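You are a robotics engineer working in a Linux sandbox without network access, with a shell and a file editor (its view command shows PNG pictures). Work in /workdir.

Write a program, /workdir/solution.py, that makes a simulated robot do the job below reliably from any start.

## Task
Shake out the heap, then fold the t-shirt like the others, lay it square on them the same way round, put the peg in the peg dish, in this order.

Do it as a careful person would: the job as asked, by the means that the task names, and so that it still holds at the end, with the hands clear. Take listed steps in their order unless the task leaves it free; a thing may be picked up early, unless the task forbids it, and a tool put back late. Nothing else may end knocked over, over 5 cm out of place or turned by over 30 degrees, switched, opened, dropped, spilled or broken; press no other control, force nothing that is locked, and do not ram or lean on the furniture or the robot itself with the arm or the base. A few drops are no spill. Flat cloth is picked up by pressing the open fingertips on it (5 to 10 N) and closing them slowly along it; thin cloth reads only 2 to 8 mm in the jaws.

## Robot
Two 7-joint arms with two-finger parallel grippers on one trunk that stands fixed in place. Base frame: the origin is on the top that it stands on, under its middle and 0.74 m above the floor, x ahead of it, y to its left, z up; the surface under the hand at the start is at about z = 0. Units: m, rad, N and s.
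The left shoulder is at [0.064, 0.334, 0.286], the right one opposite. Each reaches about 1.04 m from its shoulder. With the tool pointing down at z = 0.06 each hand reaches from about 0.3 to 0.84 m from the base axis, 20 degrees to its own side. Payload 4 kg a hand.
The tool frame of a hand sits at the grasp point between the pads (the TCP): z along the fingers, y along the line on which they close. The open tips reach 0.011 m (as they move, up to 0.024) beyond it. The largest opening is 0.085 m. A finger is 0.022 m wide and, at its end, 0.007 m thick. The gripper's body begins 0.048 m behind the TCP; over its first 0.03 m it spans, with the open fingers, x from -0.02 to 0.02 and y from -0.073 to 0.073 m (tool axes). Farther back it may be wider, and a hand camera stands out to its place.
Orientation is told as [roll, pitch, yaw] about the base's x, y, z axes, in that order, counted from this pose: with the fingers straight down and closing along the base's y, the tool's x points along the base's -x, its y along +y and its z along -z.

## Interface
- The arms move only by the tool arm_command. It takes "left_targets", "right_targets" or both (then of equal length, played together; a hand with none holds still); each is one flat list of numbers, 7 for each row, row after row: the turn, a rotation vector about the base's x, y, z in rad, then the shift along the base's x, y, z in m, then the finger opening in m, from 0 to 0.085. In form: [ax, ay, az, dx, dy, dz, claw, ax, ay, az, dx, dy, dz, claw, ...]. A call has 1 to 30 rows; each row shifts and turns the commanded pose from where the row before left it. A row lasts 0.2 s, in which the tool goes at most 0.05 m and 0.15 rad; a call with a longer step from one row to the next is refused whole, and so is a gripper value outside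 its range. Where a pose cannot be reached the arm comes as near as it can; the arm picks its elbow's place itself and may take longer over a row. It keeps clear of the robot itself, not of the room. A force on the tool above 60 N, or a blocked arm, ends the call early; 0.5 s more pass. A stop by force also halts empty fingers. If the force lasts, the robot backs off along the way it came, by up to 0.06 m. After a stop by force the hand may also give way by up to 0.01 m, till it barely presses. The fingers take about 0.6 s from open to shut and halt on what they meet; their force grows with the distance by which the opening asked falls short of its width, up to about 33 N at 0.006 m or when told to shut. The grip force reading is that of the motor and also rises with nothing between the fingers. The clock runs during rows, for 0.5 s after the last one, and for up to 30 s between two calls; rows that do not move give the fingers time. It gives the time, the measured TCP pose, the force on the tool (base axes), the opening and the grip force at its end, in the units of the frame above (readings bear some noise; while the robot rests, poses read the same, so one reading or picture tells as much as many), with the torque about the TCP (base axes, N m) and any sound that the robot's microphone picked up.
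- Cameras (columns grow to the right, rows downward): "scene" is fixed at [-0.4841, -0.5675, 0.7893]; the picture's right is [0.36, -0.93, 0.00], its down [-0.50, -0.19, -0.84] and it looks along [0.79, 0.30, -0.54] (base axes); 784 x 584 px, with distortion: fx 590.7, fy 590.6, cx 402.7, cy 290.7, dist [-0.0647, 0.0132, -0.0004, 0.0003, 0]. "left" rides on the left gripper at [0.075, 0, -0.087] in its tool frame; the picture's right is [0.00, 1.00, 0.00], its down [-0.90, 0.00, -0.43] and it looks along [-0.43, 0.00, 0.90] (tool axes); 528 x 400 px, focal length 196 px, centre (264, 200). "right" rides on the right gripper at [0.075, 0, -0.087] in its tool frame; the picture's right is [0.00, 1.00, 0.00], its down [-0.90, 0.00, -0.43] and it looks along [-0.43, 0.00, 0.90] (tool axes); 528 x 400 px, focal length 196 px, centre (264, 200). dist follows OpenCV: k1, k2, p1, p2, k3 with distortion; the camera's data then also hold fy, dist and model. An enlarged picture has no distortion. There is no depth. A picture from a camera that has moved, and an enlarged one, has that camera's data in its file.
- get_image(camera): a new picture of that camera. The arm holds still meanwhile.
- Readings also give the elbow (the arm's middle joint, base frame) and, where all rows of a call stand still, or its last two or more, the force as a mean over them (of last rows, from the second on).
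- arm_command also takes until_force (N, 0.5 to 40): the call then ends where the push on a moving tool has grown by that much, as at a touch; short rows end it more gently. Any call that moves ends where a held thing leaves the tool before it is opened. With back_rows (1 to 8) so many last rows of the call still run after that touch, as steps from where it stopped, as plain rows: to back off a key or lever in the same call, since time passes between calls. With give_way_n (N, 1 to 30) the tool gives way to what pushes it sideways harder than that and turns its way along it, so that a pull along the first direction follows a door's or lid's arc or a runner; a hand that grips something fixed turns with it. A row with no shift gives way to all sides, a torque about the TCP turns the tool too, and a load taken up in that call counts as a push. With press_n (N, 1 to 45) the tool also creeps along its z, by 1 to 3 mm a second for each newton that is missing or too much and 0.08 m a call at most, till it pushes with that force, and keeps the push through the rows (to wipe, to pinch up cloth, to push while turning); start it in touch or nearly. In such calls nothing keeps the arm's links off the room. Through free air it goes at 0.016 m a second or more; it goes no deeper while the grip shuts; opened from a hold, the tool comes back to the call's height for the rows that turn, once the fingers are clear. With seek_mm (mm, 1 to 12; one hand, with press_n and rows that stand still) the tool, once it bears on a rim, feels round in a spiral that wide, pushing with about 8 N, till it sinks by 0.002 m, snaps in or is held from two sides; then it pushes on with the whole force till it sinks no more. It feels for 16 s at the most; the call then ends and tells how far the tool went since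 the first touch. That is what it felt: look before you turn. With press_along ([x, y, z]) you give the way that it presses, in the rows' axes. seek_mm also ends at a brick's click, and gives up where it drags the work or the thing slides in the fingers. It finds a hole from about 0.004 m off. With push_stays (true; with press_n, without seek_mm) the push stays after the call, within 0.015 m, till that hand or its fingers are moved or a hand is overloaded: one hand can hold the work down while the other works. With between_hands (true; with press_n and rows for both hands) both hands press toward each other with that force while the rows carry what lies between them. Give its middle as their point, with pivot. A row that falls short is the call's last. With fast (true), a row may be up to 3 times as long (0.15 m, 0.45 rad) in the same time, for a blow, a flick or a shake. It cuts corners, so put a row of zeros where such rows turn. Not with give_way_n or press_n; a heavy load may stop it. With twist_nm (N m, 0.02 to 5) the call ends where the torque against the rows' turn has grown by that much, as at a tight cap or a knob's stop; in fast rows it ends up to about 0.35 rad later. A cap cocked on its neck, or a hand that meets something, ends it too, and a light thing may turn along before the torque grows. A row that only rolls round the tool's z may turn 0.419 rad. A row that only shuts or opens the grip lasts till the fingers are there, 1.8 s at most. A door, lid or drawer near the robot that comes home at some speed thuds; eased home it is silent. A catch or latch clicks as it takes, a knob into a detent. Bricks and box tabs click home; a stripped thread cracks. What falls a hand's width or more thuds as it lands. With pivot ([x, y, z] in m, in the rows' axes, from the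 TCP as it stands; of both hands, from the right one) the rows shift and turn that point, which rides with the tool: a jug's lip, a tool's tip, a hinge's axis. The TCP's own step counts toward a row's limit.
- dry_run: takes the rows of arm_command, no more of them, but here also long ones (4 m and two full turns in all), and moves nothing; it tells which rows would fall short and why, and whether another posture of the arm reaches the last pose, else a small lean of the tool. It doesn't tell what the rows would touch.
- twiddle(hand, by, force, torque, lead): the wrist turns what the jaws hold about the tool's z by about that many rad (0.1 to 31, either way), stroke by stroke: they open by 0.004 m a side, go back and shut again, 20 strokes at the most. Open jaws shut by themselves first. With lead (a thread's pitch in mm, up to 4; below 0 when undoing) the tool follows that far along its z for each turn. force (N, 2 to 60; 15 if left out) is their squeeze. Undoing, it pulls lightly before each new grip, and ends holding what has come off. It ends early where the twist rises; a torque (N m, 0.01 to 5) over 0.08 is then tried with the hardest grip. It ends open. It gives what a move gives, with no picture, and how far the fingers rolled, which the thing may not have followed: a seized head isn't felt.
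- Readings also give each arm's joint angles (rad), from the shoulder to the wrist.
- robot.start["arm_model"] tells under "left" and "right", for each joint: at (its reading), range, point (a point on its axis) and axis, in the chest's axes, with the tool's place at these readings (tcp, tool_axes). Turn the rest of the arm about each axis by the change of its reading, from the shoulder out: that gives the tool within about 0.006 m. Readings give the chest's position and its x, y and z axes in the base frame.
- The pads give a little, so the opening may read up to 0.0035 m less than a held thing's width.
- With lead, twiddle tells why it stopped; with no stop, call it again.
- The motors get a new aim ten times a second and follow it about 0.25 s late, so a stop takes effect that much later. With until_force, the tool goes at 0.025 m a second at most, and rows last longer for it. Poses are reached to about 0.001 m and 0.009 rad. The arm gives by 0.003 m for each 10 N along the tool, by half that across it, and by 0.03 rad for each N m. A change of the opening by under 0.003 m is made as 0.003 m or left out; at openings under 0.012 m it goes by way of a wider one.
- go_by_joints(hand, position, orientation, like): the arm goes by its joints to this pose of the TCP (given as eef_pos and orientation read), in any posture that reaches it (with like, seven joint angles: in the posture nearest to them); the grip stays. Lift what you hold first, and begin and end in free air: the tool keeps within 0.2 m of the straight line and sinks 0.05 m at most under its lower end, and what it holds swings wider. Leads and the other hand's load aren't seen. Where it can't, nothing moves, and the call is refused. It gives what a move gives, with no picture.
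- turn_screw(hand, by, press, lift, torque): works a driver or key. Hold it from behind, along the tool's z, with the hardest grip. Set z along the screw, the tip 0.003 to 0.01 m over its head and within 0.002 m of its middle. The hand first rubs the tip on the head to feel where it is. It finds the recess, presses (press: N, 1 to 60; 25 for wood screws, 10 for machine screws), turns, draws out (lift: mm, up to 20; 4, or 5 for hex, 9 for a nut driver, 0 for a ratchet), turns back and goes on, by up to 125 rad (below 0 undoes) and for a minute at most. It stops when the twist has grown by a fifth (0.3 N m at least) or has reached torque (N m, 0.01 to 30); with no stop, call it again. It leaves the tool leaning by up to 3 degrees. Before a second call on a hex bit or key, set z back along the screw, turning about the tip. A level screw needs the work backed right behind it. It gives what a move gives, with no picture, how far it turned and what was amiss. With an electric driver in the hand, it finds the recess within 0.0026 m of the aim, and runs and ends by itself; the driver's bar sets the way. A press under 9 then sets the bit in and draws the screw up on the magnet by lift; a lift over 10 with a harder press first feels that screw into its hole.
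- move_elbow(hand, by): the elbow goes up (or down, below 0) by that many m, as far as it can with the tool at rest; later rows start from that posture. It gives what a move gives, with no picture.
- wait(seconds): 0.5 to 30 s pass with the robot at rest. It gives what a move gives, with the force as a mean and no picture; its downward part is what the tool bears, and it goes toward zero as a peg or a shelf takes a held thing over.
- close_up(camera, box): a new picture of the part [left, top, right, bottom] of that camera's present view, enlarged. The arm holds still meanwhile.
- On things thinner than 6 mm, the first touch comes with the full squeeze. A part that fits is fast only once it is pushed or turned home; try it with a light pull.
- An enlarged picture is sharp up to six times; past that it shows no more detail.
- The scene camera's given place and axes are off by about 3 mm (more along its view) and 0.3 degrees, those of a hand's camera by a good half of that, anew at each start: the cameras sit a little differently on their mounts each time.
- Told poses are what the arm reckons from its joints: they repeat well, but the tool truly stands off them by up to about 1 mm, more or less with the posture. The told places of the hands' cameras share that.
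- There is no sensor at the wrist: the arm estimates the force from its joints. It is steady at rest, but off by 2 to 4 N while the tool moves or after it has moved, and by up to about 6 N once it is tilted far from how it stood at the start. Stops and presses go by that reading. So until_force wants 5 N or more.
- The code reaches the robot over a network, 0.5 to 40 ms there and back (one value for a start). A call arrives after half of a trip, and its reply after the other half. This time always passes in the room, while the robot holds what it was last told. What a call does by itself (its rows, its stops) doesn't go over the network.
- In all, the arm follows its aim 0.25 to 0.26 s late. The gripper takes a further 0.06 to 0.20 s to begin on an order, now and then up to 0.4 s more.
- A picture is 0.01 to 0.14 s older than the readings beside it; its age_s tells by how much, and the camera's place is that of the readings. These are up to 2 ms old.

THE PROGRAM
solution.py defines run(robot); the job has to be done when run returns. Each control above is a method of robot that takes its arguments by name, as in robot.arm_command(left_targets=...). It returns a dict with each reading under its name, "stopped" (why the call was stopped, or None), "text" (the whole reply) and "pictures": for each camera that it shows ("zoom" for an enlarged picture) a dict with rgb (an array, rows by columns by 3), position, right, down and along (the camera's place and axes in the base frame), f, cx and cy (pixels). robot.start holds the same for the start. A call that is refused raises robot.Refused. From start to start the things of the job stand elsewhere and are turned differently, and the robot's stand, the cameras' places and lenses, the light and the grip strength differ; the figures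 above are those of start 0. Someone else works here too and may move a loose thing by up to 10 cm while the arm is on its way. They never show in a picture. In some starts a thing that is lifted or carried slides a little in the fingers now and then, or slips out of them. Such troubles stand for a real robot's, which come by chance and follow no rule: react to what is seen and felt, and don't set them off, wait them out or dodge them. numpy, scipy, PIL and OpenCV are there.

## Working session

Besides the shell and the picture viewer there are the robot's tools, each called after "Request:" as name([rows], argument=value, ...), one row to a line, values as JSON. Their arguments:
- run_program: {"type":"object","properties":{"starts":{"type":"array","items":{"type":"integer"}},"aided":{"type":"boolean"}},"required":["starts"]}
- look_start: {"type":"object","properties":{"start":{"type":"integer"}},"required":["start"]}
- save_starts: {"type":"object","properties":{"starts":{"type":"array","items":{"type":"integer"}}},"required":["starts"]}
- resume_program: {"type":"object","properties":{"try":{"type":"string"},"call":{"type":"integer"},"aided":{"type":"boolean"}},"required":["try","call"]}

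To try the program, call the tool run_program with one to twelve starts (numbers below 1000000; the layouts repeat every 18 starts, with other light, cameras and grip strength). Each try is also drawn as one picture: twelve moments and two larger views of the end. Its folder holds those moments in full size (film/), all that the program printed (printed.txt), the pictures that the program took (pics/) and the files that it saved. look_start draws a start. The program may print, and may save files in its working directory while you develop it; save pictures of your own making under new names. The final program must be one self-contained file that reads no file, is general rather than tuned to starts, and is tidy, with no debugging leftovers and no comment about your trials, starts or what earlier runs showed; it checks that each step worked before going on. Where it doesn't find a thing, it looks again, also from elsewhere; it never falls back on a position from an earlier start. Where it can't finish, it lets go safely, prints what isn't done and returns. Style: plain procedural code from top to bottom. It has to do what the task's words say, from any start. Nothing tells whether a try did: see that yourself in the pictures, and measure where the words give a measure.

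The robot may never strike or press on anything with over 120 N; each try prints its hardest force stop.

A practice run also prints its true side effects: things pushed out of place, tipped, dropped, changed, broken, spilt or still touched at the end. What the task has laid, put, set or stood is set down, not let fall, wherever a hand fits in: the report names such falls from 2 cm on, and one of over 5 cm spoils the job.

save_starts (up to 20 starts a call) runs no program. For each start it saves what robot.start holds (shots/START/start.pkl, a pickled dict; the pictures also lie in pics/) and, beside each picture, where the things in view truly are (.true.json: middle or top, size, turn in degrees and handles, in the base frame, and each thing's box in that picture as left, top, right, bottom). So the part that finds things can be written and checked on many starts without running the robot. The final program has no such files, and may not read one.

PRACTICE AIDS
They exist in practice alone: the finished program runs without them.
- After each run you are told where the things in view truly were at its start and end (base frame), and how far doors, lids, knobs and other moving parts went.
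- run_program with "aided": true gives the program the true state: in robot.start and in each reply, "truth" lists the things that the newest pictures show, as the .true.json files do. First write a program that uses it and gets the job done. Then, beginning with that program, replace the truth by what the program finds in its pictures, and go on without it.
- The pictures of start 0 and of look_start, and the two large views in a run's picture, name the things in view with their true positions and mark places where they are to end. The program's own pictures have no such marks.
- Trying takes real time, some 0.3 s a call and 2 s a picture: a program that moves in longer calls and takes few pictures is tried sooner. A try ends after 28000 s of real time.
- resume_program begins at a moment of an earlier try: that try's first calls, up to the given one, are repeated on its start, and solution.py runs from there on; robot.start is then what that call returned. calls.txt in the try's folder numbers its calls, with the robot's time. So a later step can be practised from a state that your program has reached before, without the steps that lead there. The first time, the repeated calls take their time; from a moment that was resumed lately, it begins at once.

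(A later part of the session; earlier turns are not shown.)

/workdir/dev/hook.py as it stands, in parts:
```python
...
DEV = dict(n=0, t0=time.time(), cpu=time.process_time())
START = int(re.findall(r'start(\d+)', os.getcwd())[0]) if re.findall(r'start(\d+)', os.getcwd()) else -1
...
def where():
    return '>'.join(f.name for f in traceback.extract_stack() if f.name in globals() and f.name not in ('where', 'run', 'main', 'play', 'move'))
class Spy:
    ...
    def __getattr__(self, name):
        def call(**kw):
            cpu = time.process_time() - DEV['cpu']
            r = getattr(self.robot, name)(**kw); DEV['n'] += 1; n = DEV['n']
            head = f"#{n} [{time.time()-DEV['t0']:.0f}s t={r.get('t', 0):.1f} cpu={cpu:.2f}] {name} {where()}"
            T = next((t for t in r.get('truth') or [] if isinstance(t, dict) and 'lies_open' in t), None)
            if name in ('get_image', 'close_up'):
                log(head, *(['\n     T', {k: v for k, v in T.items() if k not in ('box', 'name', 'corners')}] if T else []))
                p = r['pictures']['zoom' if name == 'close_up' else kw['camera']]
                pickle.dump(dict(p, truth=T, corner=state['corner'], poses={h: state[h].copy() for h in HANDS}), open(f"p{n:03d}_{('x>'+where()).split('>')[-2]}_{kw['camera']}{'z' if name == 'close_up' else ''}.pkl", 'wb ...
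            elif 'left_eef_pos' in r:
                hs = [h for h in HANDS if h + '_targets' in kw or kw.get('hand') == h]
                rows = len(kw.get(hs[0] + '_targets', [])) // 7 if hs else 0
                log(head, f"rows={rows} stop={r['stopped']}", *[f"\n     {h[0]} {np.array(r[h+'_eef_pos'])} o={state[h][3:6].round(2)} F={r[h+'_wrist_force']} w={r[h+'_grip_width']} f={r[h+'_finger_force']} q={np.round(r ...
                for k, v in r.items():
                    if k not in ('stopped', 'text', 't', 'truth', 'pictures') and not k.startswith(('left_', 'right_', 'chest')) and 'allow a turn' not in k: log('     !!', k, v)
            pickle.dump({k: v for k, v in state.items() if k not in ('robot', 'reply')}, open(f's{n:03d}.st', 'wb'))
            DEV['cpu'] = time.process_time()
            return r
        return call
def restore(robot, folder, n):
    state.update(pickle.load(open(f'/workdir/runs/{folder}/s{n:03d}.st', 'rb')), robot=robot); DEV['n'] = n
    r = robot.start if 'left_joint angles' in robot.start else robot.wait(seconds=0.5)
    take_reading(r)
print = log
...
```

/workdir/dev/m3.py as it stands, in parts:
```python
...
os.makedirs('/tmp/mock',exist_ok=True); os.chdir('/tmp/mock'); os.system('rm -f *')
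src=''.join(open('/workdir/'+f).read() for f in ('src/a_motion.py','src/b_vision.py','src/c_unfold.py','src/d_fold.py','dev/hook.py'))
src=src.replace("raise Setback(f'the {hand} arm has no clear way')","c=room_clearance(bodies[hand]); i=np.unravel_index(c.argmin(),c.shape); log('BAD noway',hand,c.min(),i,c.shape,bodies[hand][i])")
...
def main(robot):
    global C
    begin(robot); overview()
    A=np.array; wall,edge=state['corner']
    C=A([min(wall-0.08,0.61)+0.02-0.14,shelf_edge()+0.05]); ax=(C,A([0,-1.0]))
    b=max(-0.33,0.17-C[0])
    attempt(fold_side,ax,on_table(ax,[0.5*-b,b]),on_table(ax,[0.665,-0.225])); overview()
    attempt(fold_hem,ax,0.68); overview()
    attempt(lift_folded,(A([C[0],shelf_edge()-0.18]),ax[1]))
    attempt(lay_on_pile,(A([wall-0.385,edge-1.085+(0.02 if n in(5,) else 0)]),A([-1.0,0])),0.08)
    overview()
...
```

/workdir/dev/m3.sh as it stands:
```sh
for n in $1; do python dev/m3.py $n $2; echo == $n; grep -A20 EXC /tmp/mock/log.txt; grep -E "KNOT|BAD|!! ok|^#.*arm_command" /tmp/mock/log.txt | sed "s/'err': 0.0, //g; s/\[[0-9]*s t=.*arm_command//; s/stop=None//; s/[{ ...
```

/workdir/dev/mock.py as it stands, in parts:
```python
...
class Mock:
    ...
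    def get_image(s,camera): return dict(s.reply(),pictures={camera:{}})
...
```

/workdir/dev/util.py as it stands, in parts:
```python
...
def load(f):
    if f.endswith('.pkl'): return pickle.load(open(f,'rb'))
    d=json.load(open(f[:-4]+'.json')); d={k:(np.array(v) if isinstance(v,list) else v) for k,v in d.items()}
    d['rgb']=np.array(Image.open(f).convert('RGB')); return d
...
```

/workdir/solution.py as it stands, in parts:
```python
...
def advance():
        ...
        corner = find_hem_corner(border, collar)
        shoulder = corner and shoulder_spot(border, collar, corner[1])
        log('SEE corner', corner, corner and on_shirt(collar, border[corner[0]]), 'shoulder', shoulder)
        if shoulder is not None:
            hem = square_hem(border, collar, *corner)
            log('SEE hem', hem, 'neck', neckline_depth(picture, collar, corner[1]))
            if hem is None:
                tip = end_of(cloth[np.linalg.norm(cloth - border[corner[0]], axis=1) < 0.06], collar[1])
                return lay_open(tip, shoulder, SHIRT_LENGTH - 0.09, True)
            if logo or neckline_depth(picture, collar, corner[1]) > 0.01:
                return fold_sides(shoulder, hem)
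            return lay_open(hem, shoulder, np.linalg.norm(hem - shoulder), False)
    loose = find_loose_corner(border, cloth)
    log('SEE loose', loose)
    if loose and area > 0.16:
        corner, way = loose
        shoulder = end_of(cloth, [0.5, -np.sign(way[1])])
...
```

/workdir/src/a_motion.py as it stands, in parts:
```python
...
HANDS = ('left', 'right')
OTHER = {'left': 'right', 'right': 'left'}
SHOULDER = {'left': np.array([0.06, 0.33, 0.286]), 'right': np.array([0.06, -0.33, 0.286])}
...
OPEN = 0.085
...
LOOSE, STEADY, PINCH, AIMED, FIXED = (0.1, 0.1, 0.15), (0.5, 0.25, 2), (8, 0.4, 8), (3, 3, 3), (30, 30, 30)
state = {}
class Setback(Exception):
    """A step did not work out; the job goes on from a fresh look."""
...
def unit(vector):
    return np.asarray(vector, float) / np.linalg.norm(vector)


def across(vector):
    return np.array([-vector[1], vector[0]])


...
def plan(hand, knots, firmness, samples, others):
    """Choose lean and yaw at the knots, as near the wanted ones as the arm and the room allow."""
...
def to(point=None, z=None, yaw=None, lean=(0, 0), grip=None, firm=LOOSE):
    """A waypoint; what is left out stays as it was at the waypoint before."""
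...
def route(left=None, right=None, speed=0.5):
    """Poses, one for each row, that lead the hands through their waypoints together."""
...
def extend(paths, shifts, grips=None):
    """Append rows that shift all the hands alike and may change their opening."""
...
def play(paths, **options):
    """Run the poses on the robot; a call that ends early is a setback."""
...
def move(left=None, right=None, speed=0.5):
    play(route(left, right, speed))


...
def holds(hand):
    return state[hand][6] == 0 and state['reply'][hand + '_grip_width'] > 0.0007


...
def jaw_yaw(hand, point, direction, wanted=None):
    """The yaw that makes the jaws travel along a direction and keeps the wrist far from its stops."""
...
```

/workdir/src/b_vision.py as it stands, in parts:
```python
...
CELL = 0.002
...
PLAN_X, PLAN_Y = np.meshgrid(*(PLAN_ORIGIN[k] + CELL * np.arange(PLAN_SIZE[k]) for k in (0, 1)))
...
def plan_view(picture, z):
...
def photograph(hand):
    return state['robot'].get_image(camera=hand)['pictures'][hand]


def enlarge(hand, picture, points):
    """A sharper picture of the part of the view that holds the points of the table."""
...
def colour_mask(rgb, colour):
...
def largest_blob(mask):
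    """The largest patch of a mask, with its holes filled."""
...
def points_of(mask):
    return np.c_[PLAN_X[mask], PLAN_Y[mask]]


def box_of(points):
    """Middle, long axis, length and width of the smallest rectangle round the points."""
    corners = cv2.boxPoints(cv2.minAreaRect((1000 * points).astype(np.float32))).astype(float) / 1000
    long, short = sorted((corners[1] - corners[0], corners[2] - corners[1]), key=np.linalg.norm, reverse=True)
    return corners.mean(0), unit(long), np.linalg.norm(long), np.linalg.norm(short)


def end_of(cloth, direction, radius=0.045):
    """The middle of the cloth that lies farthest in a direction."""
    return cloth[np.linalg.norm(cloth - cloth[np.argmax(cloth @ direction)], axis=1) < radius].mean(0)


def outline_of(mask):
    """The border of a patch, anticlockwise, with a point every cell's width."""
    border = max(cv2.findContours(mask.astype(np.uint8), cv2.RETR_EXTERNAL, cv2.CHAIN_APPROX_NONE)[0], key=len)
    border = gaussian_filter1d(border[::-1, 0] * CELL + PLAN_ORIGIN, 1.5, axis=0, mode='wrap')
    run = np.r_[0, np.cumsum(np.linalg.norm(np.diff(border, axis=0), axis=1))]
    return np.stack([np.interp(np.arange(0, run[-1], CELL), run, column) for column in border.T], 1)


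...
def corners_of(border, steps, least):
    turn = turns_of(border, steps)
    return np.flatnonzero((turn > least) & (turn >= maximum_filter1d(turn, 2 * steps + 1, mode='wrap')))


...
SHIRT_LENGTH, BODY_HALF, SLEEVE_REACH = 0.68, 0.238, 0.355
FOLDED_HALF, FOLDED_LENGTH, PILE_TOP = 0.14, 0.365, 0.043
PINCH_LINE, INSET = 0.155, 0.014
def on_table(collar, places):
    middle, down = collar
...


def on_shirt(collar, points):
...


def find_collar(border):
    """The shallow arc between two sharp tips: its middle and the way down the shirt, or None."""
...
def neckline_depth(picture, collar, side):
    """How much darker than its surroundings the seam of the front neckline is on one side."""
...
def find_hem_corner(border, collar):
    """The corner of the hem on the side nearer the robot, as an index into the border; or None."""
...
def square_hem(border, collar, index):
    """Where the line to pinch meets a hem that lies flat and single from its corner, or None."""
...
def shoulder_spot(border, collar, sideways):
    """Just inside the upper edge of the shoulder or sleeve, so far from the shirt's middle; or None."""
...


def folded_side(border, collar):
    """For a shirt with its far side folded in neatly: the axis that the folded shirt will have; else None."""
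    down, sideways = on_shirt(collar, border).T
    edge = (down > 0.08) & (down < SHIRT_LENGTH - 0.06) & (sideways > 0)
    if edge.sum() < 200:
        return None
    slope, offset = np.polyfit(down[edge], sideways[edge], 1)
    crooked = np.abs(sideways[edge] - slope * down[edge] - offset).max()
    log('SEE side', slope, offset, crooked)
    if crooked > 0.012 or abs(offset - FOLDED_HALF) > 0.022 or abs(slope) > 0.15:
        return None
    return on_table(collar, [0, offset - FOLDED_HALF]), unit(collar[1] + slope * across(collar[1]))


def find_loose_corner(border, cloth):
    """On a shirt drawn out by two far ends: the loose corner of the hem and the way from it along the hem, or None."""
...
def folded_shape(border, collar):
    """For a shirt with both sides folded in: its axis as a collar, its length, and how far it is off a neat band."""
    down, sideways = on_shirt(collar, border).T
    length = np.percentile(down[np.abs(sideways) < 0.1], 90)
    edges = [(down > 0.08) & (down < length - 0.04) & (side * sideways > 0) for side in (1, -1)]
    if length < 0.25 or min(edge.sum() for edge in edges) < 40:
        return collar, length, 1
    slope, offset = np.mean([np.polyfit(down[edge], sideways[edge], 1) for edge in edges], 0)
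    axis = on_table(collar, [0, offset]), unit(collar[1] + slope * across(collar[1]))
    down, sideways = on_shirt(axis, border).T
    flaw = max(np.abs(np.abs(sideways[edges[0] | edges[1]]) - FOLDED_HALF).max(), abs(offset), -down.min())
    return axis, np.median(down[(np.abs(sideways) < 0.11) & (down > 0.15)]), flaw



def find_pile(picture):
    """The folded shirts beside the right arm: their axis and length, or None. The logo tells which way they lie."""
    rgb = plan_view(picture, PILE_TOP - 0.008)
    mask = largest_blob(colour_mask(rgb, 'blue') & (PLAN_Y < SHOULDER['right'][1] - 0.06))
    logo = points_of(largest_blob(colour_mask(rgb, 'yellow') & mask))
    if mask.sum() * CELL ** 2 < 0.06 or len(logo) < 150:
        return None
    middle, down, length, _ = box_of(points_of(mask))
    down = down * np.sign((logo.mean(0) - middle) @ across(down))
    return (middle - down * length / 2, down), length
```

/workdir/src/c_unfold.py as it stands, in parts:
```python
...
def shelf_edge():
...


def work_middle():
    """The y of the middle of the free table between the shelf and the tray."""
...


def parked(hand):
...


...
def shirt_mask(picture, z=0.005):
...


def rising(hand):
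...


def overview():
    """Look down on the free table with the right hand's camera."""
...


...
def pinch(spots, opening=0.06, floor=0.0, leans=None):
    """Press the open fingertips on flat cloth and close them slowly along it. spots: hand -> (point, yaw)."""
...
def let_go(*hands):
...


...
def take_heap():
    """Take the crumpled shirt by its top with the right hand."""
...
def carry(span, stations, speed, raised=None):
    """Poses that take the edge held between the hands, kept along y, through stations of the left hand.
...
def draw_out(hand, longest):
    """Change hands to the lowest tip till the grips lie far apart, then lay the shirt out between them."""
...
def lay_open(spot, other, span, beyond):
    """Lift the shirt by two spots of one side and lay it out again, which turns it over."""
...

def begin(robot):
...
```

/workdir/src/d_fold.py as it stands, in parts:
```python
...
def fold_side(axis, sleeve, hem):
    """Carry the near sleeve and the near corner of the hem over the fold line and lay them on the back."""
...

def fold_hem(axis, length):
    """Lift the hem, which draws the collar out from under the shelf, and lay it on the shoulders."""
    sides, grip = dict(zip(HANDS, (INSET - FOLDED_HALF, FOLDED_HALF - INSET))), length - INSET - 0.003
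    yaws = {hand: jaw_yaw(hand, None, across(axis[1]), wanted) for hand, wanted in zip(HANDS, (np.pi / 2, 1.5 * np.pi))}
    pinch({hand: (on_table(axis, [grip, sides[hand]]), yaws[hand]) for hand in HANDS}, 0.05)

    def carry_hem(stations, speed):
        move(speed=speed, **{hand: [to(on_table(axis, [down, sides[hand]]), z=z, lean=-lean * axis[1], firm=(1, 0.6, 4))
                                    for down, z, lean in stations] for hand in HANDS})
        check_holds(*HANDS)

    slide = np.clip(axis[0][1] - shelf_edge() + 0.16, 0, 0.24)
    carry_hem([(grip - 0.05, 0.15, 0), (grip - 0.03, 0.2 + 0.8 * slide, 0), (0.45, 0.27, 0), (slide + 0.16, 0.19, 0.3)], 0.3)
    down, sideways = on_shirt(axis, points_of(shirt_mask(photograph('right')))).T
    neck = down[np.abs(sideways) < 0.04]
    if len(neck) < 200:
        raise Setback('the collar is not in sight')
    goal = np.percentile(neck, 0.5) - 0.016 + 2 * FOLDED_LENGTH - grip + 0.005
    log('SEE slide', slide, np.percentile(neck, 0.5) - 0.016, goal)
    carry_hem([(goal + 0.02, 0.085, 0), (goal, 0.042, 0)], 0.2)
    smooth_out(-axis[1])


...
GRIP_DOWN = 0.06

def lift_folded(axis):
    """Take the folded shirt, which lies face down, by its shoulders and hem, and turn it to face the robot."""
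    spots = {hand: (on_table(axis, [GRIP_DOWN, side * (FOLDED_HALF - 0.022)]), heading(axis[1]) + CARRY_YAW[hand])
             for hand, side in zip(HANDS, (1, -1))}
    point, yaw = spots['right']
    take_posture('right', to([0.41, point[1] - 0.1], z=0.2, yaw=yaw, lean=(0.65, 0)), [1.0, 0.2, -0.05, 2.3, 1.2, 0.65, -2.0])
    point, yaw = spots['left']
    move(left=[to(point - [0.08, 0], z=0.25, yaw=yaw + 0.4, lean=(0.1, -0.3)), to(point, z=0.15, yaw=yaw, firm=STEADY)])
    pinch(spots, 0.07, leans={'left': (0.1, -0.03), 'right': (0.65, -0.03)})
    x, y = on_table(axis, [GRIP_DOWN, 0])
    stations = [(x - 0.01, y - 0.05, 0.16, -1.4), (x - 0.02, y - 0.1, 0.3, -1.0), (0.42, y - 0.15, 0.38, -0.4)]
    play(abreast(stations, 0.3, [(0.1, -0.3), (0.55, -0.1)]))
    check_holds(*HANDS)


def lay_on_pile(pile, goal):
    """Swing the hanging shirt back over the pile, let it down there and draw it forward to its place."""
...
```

View /workdir/v/a.png

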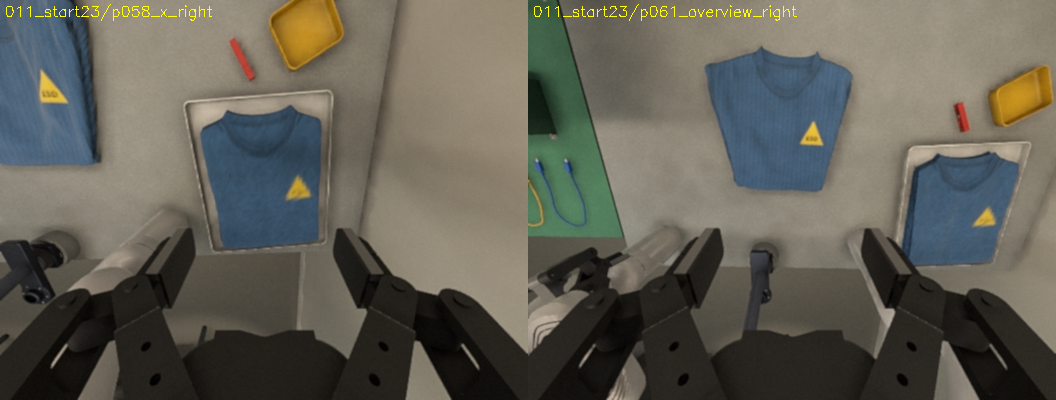

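```bash
cd /workdir && cat > src/f_job.py <<'E'


# ---------------------------------------------------------------- the job

def look():
    """A picture of the shirt on the table and the shirt's patch in its plan."""
    picture = overview()
    cloth = points_of(shirt_mask(picture))
    if len(cloth) < 1000:
        raise Setback('the shirt is not in sight')
    picture = enlarge('right', picture, cloth)
    return picture, shirt_mask(picture)


def advance():
    """Look at the shirt and do the next thing that it needs; returns its axis and length once it is folded."""
    picture, mask = look()
    border, cloth = outline_of(mask), points_of(mask)
    area = len(cloth) * CELL ** 2
    collar = find_collar(border)
    log('SEE area', round(area, 3), 'collar', collar)
    if collar and collar[1][1] < -0.8:
        logo = colour_mask(plan_view(picture, 0.005), 'yellow')[mask].sum() > 100
        axis, length, flaw = folded_shape(border, collar)
        log('SEE logo', logo, 'shape', axis, length, flaw)
        if not logo and flaw < FLAW and abs(length - FOLDED_LENGTH) < FLAW:
            return axis, length
        if not logo and flaw < FLAW and abs(length - SHIRT_LENGTH) < 0.035:
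            return fold_hem(axis, length)
        corner, shoulder = find_hem_corner(border, collar), shoulder_spot(border, collar, -PINCH_LINE)
        log('SEE corner', corner and on_shirt(collar, border[corner]), 'shoulder', shoulder)
        if corner is not None and shoulder is not None:
            hem = square_hem(border, collar, corner)
            tip = end_of(cloth[np.linalg.norm(cloth - border[corner], axis=1) < 0.06], unit(collar[1] - across(collar[1])), 0.035)
            log('SEE hem', hem, 'tip', on_shirt(collar, tip), 'neck', neckline_depth(picture, collar, -1))
            if hem is None:
                return lay_open(tip, shoulder, SHIRT_LENGTH - 0.09, True)
            axis = folded_side(border, collar)
            if axis and not logo and neckline_depth(picture, collar, -1) < 0.01:
                sleeve = shoulder_spot(border, collar, max(0.025 - SLEEVE_REACH, 0.17 - collar[0][0]))
                log('SEE sleeve', sleeve is not None and on_shirt(axis, sleeve))
                if sleeve is not None:
                    return fold_side(axis, sleeve, tip)
            return lay_open(hem, shoulder, np.linalg.norm(hem - shoulder), False)
    loose = find_loose_corner(border, cloth)
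    log('SEE loose', loose)
    if loose and area > 0.16 and loose[1][1] < 0:
        corner, way = loose
        shoulder = end_of(cloth, [0.5, 1])
        hem = corner + (BODY_HALF - FOLDED_HALF) * way + INSET * across(way)
        return lay_open(hem, shoulder, np.clip(np.linalg.norm(shoulder - hem) - 0.01, 0.5, 0.6), False) if False else \
            lay_open(shoulder, hem, np.clip(np.linalg.norm(shoulder - hem) - 0.01, 0.5, 0.6), True)
    if area < 0.06:
        take_heap()
        return draw_out('right', 0.58)
    tips = list(border[corners_of(border, 15, 1.0)]) or list(border)
    tip = loose[0] if loose else max(tips, key=lambda point: np.linalg.norm(point - cloth.mean(0)) - point[1] / 4)
    tip = end_of(cloth[np.linalg.norm(cloth - tip, axis=1) < 0.06], unit(tip - cloth.mean(0)))
    hand = 'left' if tip[1] > work_middle() + 0.1 and not loose else 'right'
    pinch({hand: (tip, jaw_yaw(hand, tip, across(tip - SHOULDER[hand][:2])))})
    return draw_out(hand, 0.78)


FLAW = 0.04


def put_down():
    """Lay whatever the hands still hold on the table and open them."""
    holding = [hand for hand in HANDS if holds(hand) and state[hand][2] > 0.12]
    if len(holding) == 2:
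        span = np.linalg.norm(state['left'][:2] - state['right'][:2])
        y = work_middle() + min(span / 2, 0.28)
        play(carry(span, [(0.3, y, 0.45), (0.5, y, 0.05)], 0.35))
    elif holding:
        hand, free = holding[0], OTHER[holding[0]]
        points = [to([0.33, work_middle()], z=0.55), to([0.48, work_middle()], z=0.07, firm=STEADY)]
        move(**{hand: points, free: [rising(free), parked(free)]})
    let_go(*HANDS)


def view_tray(ahead=0.0):
    """Look down on the tray and what stands before it with the right hand's camera."""
    wall, edge = state['corner']
    view = to([wall - 0.48 + ahead, edge - 1.08, 0.42], yaw=np.pi, lean=(0.1, 0), grip=OPEN, firm=AIMED)
    move(left=[rising('left'), parked('left')], right=[rising('right'), view], speed=0.7)
    return photograph('right')


def put_peg_away():
    """Take the peg across its width and set it down along the middle of the dish; tells whether it lies there."""
    peg, dish = find_peg_and_dish(view_tray(0.12))
    if peg is None or dish is None:
        raise Setback('the peg or its dish is not in sight')
    if lies_in(peg, dish):
        return True
    yaw = jaw_yaw('right', peg[0], across(peg[1]))
    for attempt in range(4):
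        move(right=[to(peg[0], z=0.12, yaw=yaw, grip=0.05, firm=AIMED)])
        aimed, (peg, _) = peg[0], find_peg_and_dish(photograph('right'))
        if peg is None:
            raise Setback('the peg is not in sight')
        yaw = jaw_yaw('right', peg[0], across(peg[1]), yaw)
        if np.linalg.norm(peg[0] - aimed) < 0.02:
            break
    paths = route(right=[to(peg[0], z=0.07, yaw=yaw, firm=FIXED), to(z=PEG_GRIP, firm=FIXED)], speed=[0.3, 0.15])
    play(extend(paths, np.zeros((5, 3)), [0.05, 0.02, 0, 0, 0]))
    yaw = jaw_yaw('right', dish[0], across(dish[1]))
    move(right=[to(z=0.12, firm=AIMED), to(dish[0], yaw=yaw, firm=AIMED)], speed=0.3)
    log('SEE peg', peg, 'dish', dish, state['reply']['right_grip_width'])
    if state['reply']['right_grip_width'] < 0.007:
        raise Setback('the peg is not in the jaws')
    dish = find_peg_and_dish(photograph('right'))[1]
    paths = route(right=[to(dish[0], z=0.07, firm=FIXED), to(z=PEG_GRIP + 0.005, firm=FIXED)], speed=[0.3, 0.1])
    play(extend(paths, np.outer([0, 0, 0, 0, 0.03, 0.05], [0, 0, 1]), [0, 0.03, 0.03, 0.03, 0.03, 0.03]))


PEG_GRIP = 0.028
E
python - <<'E'
s=open('/workdir/src/f_job.py').read()
s=s.replace("""        return lay_open(hem, shoulder, np.clip(np.linalg.norm(shoulder - hem) - 0.01, 0.5, 0.6), False) if False else \\
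            lay_open(""","        return lay_open(")
open('/workdir/src/f_job.py','w').write(s)
s=open('/workdir/src/b_vision.py').read()
s=s.replace("\n\n\n\ndef find_pile","\n\n\ndef find_pile")
s+='''

def find_logo(picture, z):
    logo = points_of(largest_blob(colour_mask(plan_view(picture, z), 'yellow') & (PLAN_X < state['corner'][0] - 0.42)))
    return logo.mean(0) if len(logo) > 150 else None


def find_peg_and_dish(picture):
    """The boxes round the red peg and the yellow dish; None for one that is not seen whole."""
    boxes = []
    for colour, z, least, most in (('red', 0.012, 0.06, 0.1), ('yellow', 0.028, 0.11, 0.16)):
        points = points_of(largest_blob(colour_mask(plan_view(picture, z), colour) & (PLAN_Y < work_middle())))
        box = box_of(points) if len(points) > 100 else None
        boxes.append(box if box and least < box[2] < most else None)
    return boxes


def lies_in(peg, dish):
    ends = on_shirt(dish[:2], on_table(peg[:2], [[-peg[2] / 2, 0], [peg[2] / 2, 0]]))
    return (np.abs(ends) < np.array(dish[2:]) / 2).all()

'''
open('/workdir/src/b_vision.py','w').write(s)
E
cat > dev/t4.py <<'E'
import sys; sys.path.insert(0,'/workdir/dev'); from util import *
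exec(''.join(open('/workdir/src/'+f).read() for f in ('a_motion.py','b_vision.py','c_unfold.py','d_fold.py','f_job.py')))
np.set_printoptions(precision=3,suppress=True,linewidth=200)
V='-v' in sys.argv
def log(*a):
    if V: print('    ',*a)
for name in 'fold_hem lay_open fold_side take_heap draw_out pinch'.split():
    globals()[name]=(lambda name: lambda *a: print('  ->',name,*[np.round(x,3) if isinstance(x,float) else x for x in a]))(name)
for f in [a for a in sys.argv[1:] if a!='-v']:
    p=load(f); state['corner']=p['corner']; print(f[5:-4],end='\n' if V else '')
    look=lambda: (p,shirt_mask(p))
    r=advance()
    if r: print('  -> folded',r)
E
python dev/t4.py runs/010_*/p*look_rightz.pkl | cut -c1-170; python dev/t4.py -v runs/010_start23/p072*z.pkl runs/010_start23/p032*z.pkl
```

```text
010_start20/p004_look_rightz  -> take_heap
  -> draw_out right 0.58
010_start20/p024_look_rightz  -> lay_open [0.66  0.337] [ 0.401 -0.207] 0.592 True
010_start20/p032_look_rightz  -> lay_open [ 0.423 -0.382] [0.386 0.22 ] 0.604 False
010_start20/p045_look_rightz  -> pinch {'right': (array([ 0.551, -0.242]), np.float64(3.3194709623226117))}
  -> draw_out right 0.78
010_start20/p064_look_rightz  -> lay_open [0.657 0.333] [ 0.411 -0.211] 0.587 True
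010_start23/p004_look_rightz  -> take_heap
  -> draw_out right 0.58
010_start23/p024_look_rightz  -> lay_open [0.662 0.341] [ 0.429 -0.218] 0.596 True
010_start23/p032_look_rightz  -> lay_open [ 0.405 -0.399] [0.376 0.216] 0.616 False
010_start23/p040_look_rightz  -> lay_open [ 0.407 -0.392] [0.384 0.22 ] 0.613 False
010_start23/p048_look_rightz  -> pinch {'right': (array([ 0.57 , -0.405]), np.float64(2.9959711244355396))}
  -> draw_out right 0.78
010_start23/p056_look_rightz  -> lay_open [ 0.505 -0.406] [0.402 0.203] 0.617 False
010_start23/p064_look_rightz  -> lay_open [ 0.392 -0.38 ] [0.397 0.227] 0.607 False
010_start23/p072_look_rightz  -> fold_side (array([0.536, 0.287]), array([-0.004, -1.   ])) [0.225 0.128] [ 0.334 -0.381]
010_start25/p004_look_rightz  -> take_heap
  -> draw_out right 0.58
010_start25/p024_look_rightz  -> lay_open [0.683 0.281] [ 0.414 -0.26 ] 0.594 True
010_start25/p032_look_rightz  -> lay_open [ 0.434 -0.464] [0.357 0.153] 0.622 False
010_start25/p040_look_rightz  -> lay_open [ 0.395 -0.432] [0.392 0.184] 0.616 False
010_start25/p048_look_rightz  -> lay_open [ 0.393 -0.426] [0.404 0.192] 0.618 False
010_start25/p056_look_rightz  -> lay_open [ 0.384 -0.435] [0.397 0.182] 0.617 False
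010_start25/p064_look_rightz  -> pinch {'right': (array([ 0.569, -0.449]), np.float64(2.9110948259040703))}
  -> draw_out right 0.78
010_start27/p004_look_rightz  -> take_heap
  -> draw_out right 0.58
010_start27/p024_look_rightz  -> pinch {'right': (array([ 0.567, -0.435]), np.float64(2.938100535878785))}
  -> draw_out right 0.78
010_start27/p037_look_rightz  -> lay_open [0.569 0.278] [ 0.376 -0.303] 0.6 True
010_start27/p045_look_rightz  -> pinch {'right': (array([ 0.36 , -0.556]), np.float64(2.4959833090181736))}
  -> draw_out right 0.78
010_start27/p056_look_rightz  -> pinch {'right': (array([ 0.343, -0.269]), np.float64(3.3536007302549735))}
  -> draw_out right 0.78
010_start27/p067_look_rightz  -> take_heap
  -> draw_out right 0.58
010_start23/p072_look_rightz
     SEE area 0.253 collar (array([0.557, 0.286]), array([-0.016, -1.   ]))
     SEE logo False shape (array([0.454, 0.288]), array([ 0.08 , -0.997])) 0.6853908817949421 0.12888410669285866
     SEE corner [ 0.686 -0.223] shoulder [0.402 0.232]
     SEE hem [ 0.401 -0.382] tip [ 0.67  -0.212] neck -0.005939603
     SEE side 0.011828191217867656 0.11809832596692696 0.006932629184323108
     SEE sleeve [ 0.16 -0.31]
  -> fold_side (array([0.536, 0.287]), array([-0.004, -1.   ])) [0.225 0.128] [ 0.334 -0.381]
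010_start23/p032_look_rightz
     SEE area 0.263 collar (array([0.533, 0.262]), array([-0.028, -1.   ]))
     SEE logo False shape (array([0.436, 0.264]), array([ 0.098, -0.995])) 0.673504641314145 0.1445539284606639
     SEE corner [ 0.687 -0.182] shoulder [0.376 0.216]
     SEE hem [ 0.405 -0.399] tip [ 0.671 -0.173] neck -0.013486981
     SEE side -0.015391399464190252 0.15763394790428398 0.015328369518770535
  -> lay_open [ 0.405 -0.399] [0.376 0.216] 0.616 False
```

```bash
cd /workdir && python - <<'E'
def sub(f,a,b):
    s=open(f).read(); assert a in s,(f,a); open(f,'w').write(s.replace(a,b))
sub('src/b_vision.py',"on_table(collar, [0, offset - FOLDED_HALF]), unit(collar[1] + slope","on_table(collar, [0, 0.3 * (offset - FOLDED_HALF)]), unit(collar[1] + slope")
sub('src/b_vision.py',"abs(offset - FOLDED_HALF) > 0.022","abs(offset - FOLDED_HALF) > 0.0225")
sub('src/b_vision.py',"its axis as a collar, its length, and how far","its axis, length and half width, and how far")
sub('src/b_vision.py',"return collar, length, 1","return collar, length, 0, 1")
sub('src/b_vision.py',"""    flaw = max(np.abs(np.abs(sideways[edges[0] | edges[1]]) - FOLDED_HALF).max(), abs(offset), -down.min())
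    return axis, np.median(down[(np.abs(sideways) < 0.11) & (down > 0.15)]), flaw""","""    halves = np.abs(sideways[edges[0] | edges[1]])
    flaw = max(np.abs(halves - FOLDED_HALF).max(), abs(offset), -down.min())
    return axis, np.median(down[(np.abs(sideways) < 0.11) & (down > 0.15)]), np.median(halves), flaw""")
sub('src/f_job.py',"axis, length, flaw = folded_shape","axis, length, half, flaw = folded_shape")
sub('src/f_job.py',"'shape', axis, length, flaw","'shape', axis, length, half, flaw")
sub('src/f_job.py',"return axis, length\n","return axis, length, half\n")
sub('src/f_job.py',"fold_hem(axis, length)","fold_hem(axis, length, half)")
sub('src/d_fold.py',"def fold_hem(axis, length):","def fold_hem(axis, length, half):")
sub('src/d_fold.py',"(INSET - FOLDED_HALF, FOLDED_HALF - INSET)","(INSET - half, half - INSET)")
sub('src/d_fold.py',"def lift_folded(axis):","def lift_folded(axis, half):")
sub('src/d_fold.py',"side * (FOLDED_HALF - 0.022)","side * (half - 0.022)")
sub('dev/m3.py',"fold_hem,ax,0.68","fold_hem,ax,0.68,0.135")
sub('dev/m3.py',"shelf_edge()-0.18]),ax[1]))","shelf_edge()-0.18]),ax[1]),0.135)")
sub('dev/hook.py',"""            DEV['cpu'] = time.process_time()
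            return r""","""            DEV['cpu'] = time.process_time()
            if name == 'arm_command' and DEV.get('snap') and re.search(DEV['snap'], where()):
                DEV['n'] += 1; p = self.robot.get_image(camera='scene')['pictures']['scene']
                cv2.imwrite(f"q{n:03d}_{where().split('>')[-2]}.jpg", p['rgb'][..., ::-1])
                pickle.dump({k: v for k, v in state.items() if k not in ('robot', 'reply')}, open(f's{n+1:03d}.st', 'wb'))
            return r""")
sub('dev/hook.py',"if f.name in globals() and f.name not in ('where', 'run', 'main', 'play', 'move'))","if (f.name in globals() or f.name == 'call') and f.name not in ('where', 'run', 'main', 'play', 'move'))")
sub('dev/hook.py',"{name} {where()}\"","{name} {where()[:-5]}\"")
sub('dev/hook.py',"('x>'+where()).split('>')[-2]","('x>x>'+where()).split('>')[-3]")
E
cat > dev/main3.py <<'E'
def ending(shape):
    picture = view_tray(); pile, length = find_pile(picture); logo = find_logo(picture, PILE_TOP)
    log('PILE', pile, length, on_shirt(pile, logo))
    lift_folded(shape[0], shape[2])
    lay_on_pile(pile, GRIP_DOWN + (length - shape[1]) / 2)
    picture = view_tray(); log('PLACED', find_pile(picture), on_shirt(pile, find_logo(picture, PILE_TOP + 0.015)))
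    enlarge('right', picture, on_table(pile, [[-0.08, -0.18], [-0.08, 0.18], [0.4, -0.18], [0.4, 0.18]]))
    for k in range(3):
        try:
            if put_peg_away(): break
        except Setback as e: log('SETBACK', e)
def main(robot):
    restore(robot, '010_start23', 72); DEV['snap'] = 'fold_side|fold_hem|lift_folded|lay_on_pile'
    for step in range(3):
        shape = advance()
        if shape: return ending(shape)
        picture, mask = look(); border = outline_of(mask); collar = find_collar(border)
        if not collar or folded_shape(border, collar)[3] > FLAW: return log('STOP', collar and folded_shape(border, collar))
E
bash dev/m3.sh "12 0" "xxx" "fold_|BAD" 2>&1 | cut -c1-190; ./mk.sh src/a_motion.py src/b_vision.py src/c_unfold.py src/d_fold.py src/f_job.py dev/hook.py dev/main3.py; python -m pyflakes solution.py 2>&1 | head; tail -3 runs/010_start23/calls.txt
```

```text
== 12
#5 attempt>fold_side>pinch_pair>pinch rows=12 !! ok dt=3.1 arm=0.215 left room 0.075, j6 0.626, lim 0.26, right room 0.087, j6 0.642, lim 0.124
#6 attempt>fold_side>pinch_pair>pinch rows=8 !! ok dt=2.1 arm=0.366 left room 0.091, j6 0.626, lim 0.303, right room 0.087, j6 0.642, lim 0.124
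#7 attempt>fold_side rows=10 !! ok dt=2.5 arm=0.388 left room 0.073, j6 0.664, lim 0.309, right room 0.099, j6 0.69, lim 0.139
#8 attempt>fold_side>smooth_out rows=7 !! ok dt=1.9 arm=0.438 left room 0.061, j6 0.83, lim 0.759, right room 0.1, j6 0.888, lim 0.486
#11 attempt>fold_hem>pinch rows=12 !! ok dt=3.2 arm=0.151 left room 0.08, j6 0.379, lim 0.227, right room 0.026, j6 0.513, lim 0.324
#12 attempt>fold_hem>pinch rows=8 !! ok dt=2.1 arm=0.160 left room 0.08, j6 0.522, lim 1.042, right room 0.029, j6 0.698, lim 0.845
#13 attempt>fold_hem rows=13 !! ok dt=3.1 arm=0.130 left room 0.099, j6 0.571, lim 0.69, right room 0.029, j6 0.721, lim 0.839
#15 attempt>fold_hem rows=6 !! ok dt=1.7 arm=0.149 left room 0.111, j6 0.947, lim 0.716, right room 0.031, j6 0.675, lim 0.992
#16 attempt>fold_hem>smooth_out rows=7 !! ok dt=1.9 arm=0.161 left room 0.111, j6 0.913, lim 0.692, right room 0.029, j6 0.675, lim 1.074
== 0
#4 attempt>fold_side>pinch_pair>pinch rows=11 !! ok dt=2.8 arm=0.218 left room 0.087, j6 0.634, lim 0.24, right room 0.088, j6 0.422, lim 0.127
#5 attempt>fold_side>pinch_pair>pinch rows=8 !! ok dt=2.1 arm=0.341 left room 0.087, j6 0.634, lim 0.413, right room 0.088, j6 0.422, lim 0.127
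#6 attempt>fold_side rows=14 !! ok dt=3.3 arm=0.353 left room 0.069, j6 0.676, lim 0.421, right room 0.098, j6 0.468, lim 0.139
#7 attempt>fold_side>smooth_out rows=7 !! ok dt=1.9 arm=0.470 left room 0.051, j6 0.996, lim 0.865, right room 0.102, j6 0.755, lim 0.565
#10 attempt>fold_hem>pinch rows=12 !! ok dt=3.3 arm=0.151 left room 0.085, j6 0.739, lim 0.268, right room 0.062, j6 0.792, lim 0.323
#11 attempt>fold_hem>pinch rows=8 !! ok dt=2.1 arm=0.174 left room 0.085, j6 0.964, lim 0.863, right room 0.064, j6 0.792, lim 1.081
#12 attempt>fold_hem rows=13 !! ok dt=3.1 arm=0.136 left room 0.104, j6 0.986, lim 0.695, right room 0.042, j6 0.834, lim 0.56
#14 attempt>fold_hem rows=6 !! ok dt=1.7 arm=0.143 left room 0.108, j6 0.929, lim 0.722, right room 0.043, j6 1.016, lim 0.838
#15 attempt>fold_hem>smooth_out rows=7 !! ok dt=1.9 arm=0.132 left room 0.108, j6 0.897, lim 0.833, right room 0.054, j6 1.016, lim 0.869
python3.13: No module named pyflakes
70 180.9 s arm_command
71 180.9 s get_image
72 180.9 s close_up
```

```bash
cd /workdir && python - <<'E'
s=open('dev/main3.py').read()
s=s.replace("def main(robot):\n","""def main(robot):
    log('CLOCK', time.strftime('%H:%M:%S'))
    if START != 23:
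        global holds
        holds = lambda hand: True
        begin(robot); overview()
        return ending(((np.array([min(state['corner'][0] - 0.08, 0.61) - 0.12, shelf_edge() - 0.18]), np.array([0, -1.0])), 0.365, 0.135))
""")
open('dev/main3.py','w').write(s)
E
./mk.sh src/a_motion.py src/b_vision.py src/c_unfold.py src/d_fold.py src/f_job.py dev/hook.py dev/main3.py; python -c "import ast;ast.parse(open('solution.py').read())"
```

```text
(no output)
```

Request:
resume_program(try="010_start23", call=72, aided=true)

```text
start 23: the program ran to its end; ended at 220 s after 36 calls; force stops 0; side effects: work shirt is still touched; picture: runs/012_start23/film.png
truly, at the start (base frame, m): blue work t-shirt middle [0.169, -0.085, 0.041], its own corners (two of the hem, then the upper outer ends) [[0.074, -0.097, 0.009], [0.177, -0.063, 0.001], [0.082, -0.192, 0.008], [0.095, -0.021, 0.001]], the middle of its top edge [0.274, -0.119, 0.004], 12% lying open; peg middle [0.449, -0.557, 0.009], turned -61.0 degrees; peg dish top [0.498, -0.689, 0.004], turned -61.0 degrees; peg dish middle [0.498, -0.689, 0.015], turned -61.0 degrees; folded work t-shirt middle [0.175, -0.601, 0.033], turned -86.0 degrees; folded work t-shirt middle [0.188, -0.593, 0.013], turned -88.0 degrees; shirt tray middle [0.18, -0.598, 0.013], turned -87.0 degrees
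truly, at the end (base frame, m): blue work t-shirt middle [0.54, -0.042, 0.013], its own corners (two of the hem, then the upper outer ends) [[0.589, 0.075, 0.035], [0.461, 0.086, 0.042], [0.609, -0.021, 0.02], [0.456, -0.004, 0.008]], the middle of its top edge [0.54, 0.115, 0.003], 25% lying open; peg middle [0.449, -0.557, 0.009], turned -61.0 degrees; peg dish top [0.498, -0.689, 0.004], turned -61.0 degrees; laundry tote middle [0.521, 0.405, 0.423], turned -93.0 degrees
```

Request:
run_program(starts=[12,6], aided=true)

```text
start 12: the program ran to its end; ended at 57 s after 28 calls; force stops 0; side effects: none; picture: runs/013_start12/film.png
truly, at the start (base frame, m): blue work t-shirt middle [0.081, -0.165, 0.041], its own corners (two of the hem, then the upper outer ends) [[0.176, -0.153, 0.009], [0.073, -0.187, 0.001], [0.168, -0.058, 0.008], [0.156, -0.229, 0.001]], the middle of its top edge [-0.025, -0.131, 0.004], 12% lying open; peg middle [0.38, -0.563, 0.009], turned -100.0 degrees; peg dish top [0.41, -0.684, 0.004], turned -106.0 degrees; peg dish middle [0.41, -0.684, 0.015], turned -106.0 degrees; laundry tote middle [0.415, 0.355, 0.423], turned -87.0 degrees
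truly, at the end (base frame, m): blue work t-shirt middle [0.081, -0.165, 0.041], its own corners (two of the hem, then the upper outer ends) [[0.176, -0.153, 0.009], [0.073, -0.187, 0.001], [0.168, -0.058, 0.008], [0.156, -0.229, 0.001]], the middle of its top edge [-0.025, -0.131, 0.004], 12% lying open; peg middle [0.41, -0.686, 0.013], turned 165.0 degrees; peg dish top [0.41, -0.684, 0.004], turned -106.0 degrees; laundry tote middle [0.432, 0.346, 0.423], turned -85.0 degrees; peg dish middle [0.41, -0.684, 0.015], turned -106.0 degrees; folded work t-shirt middle [0.076, -0.665, 0.033], turned -87.0 degrees

start 6: the program ran to its end; ended at 57 s after 27 calls; force stops 0; side effects: none; picture: runs/013_start6/film.png
truly, at the start (base frame, m): blue work t-shirt middle [0.181, -0.065, 0.041], its own corners (two of the hem, then the upper outer ends) [[0.276, -0.053, 0.009], [0.173, -0.087, 0.001], [0.268, 0.042, 0.008], [0.256, -0.129, 0.001]], the middle of its top edge [0.076, -0.031, 0.004], 12% lying open; peg middle [0.458, -0.476, 0.009], turned 65.0 degrees; peg dish top [0.519, -0.608, 0.004], turned -118.0 degrees; peg dish middle [0.519, -0.608, 0.015], turned -118.0 degrees; folded work t-shirt middle [0.167, -0.575, 0.033], turned -92.0 degrees; folded work t-shirt middle [0.182, -0.576, 0.013], turned -94.0 degrees; shirt tray middle [0.173, -0.574, 0.013], turned -93.0 degrees
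truly, at the end (base frame, m): blue work t-shirt middle [0.181, -0.065, 0.041], its own corners (two of the hem, then the upper outer ends) [[0.276, -0.053, 0.009], [0.173, -0.087, 0.001], [0.268, 0.042, 0.008], [0.256, -0.129, 0.001]], the middle of its top edge [0.076, -0.031, 0.004], 12% lying open; peg middle [0.519, -0.61, 0.013], turned -28.0 degrees; peg dish top [0.519, -0.608, 0.004], turned -118.0 degrees; peg dish middle [0.519, -0.608, 0.015], turned -118.0 degrees; folded work t-shirt middle [0.167, -0.575, 0.033], turned -92.0 degrees
```

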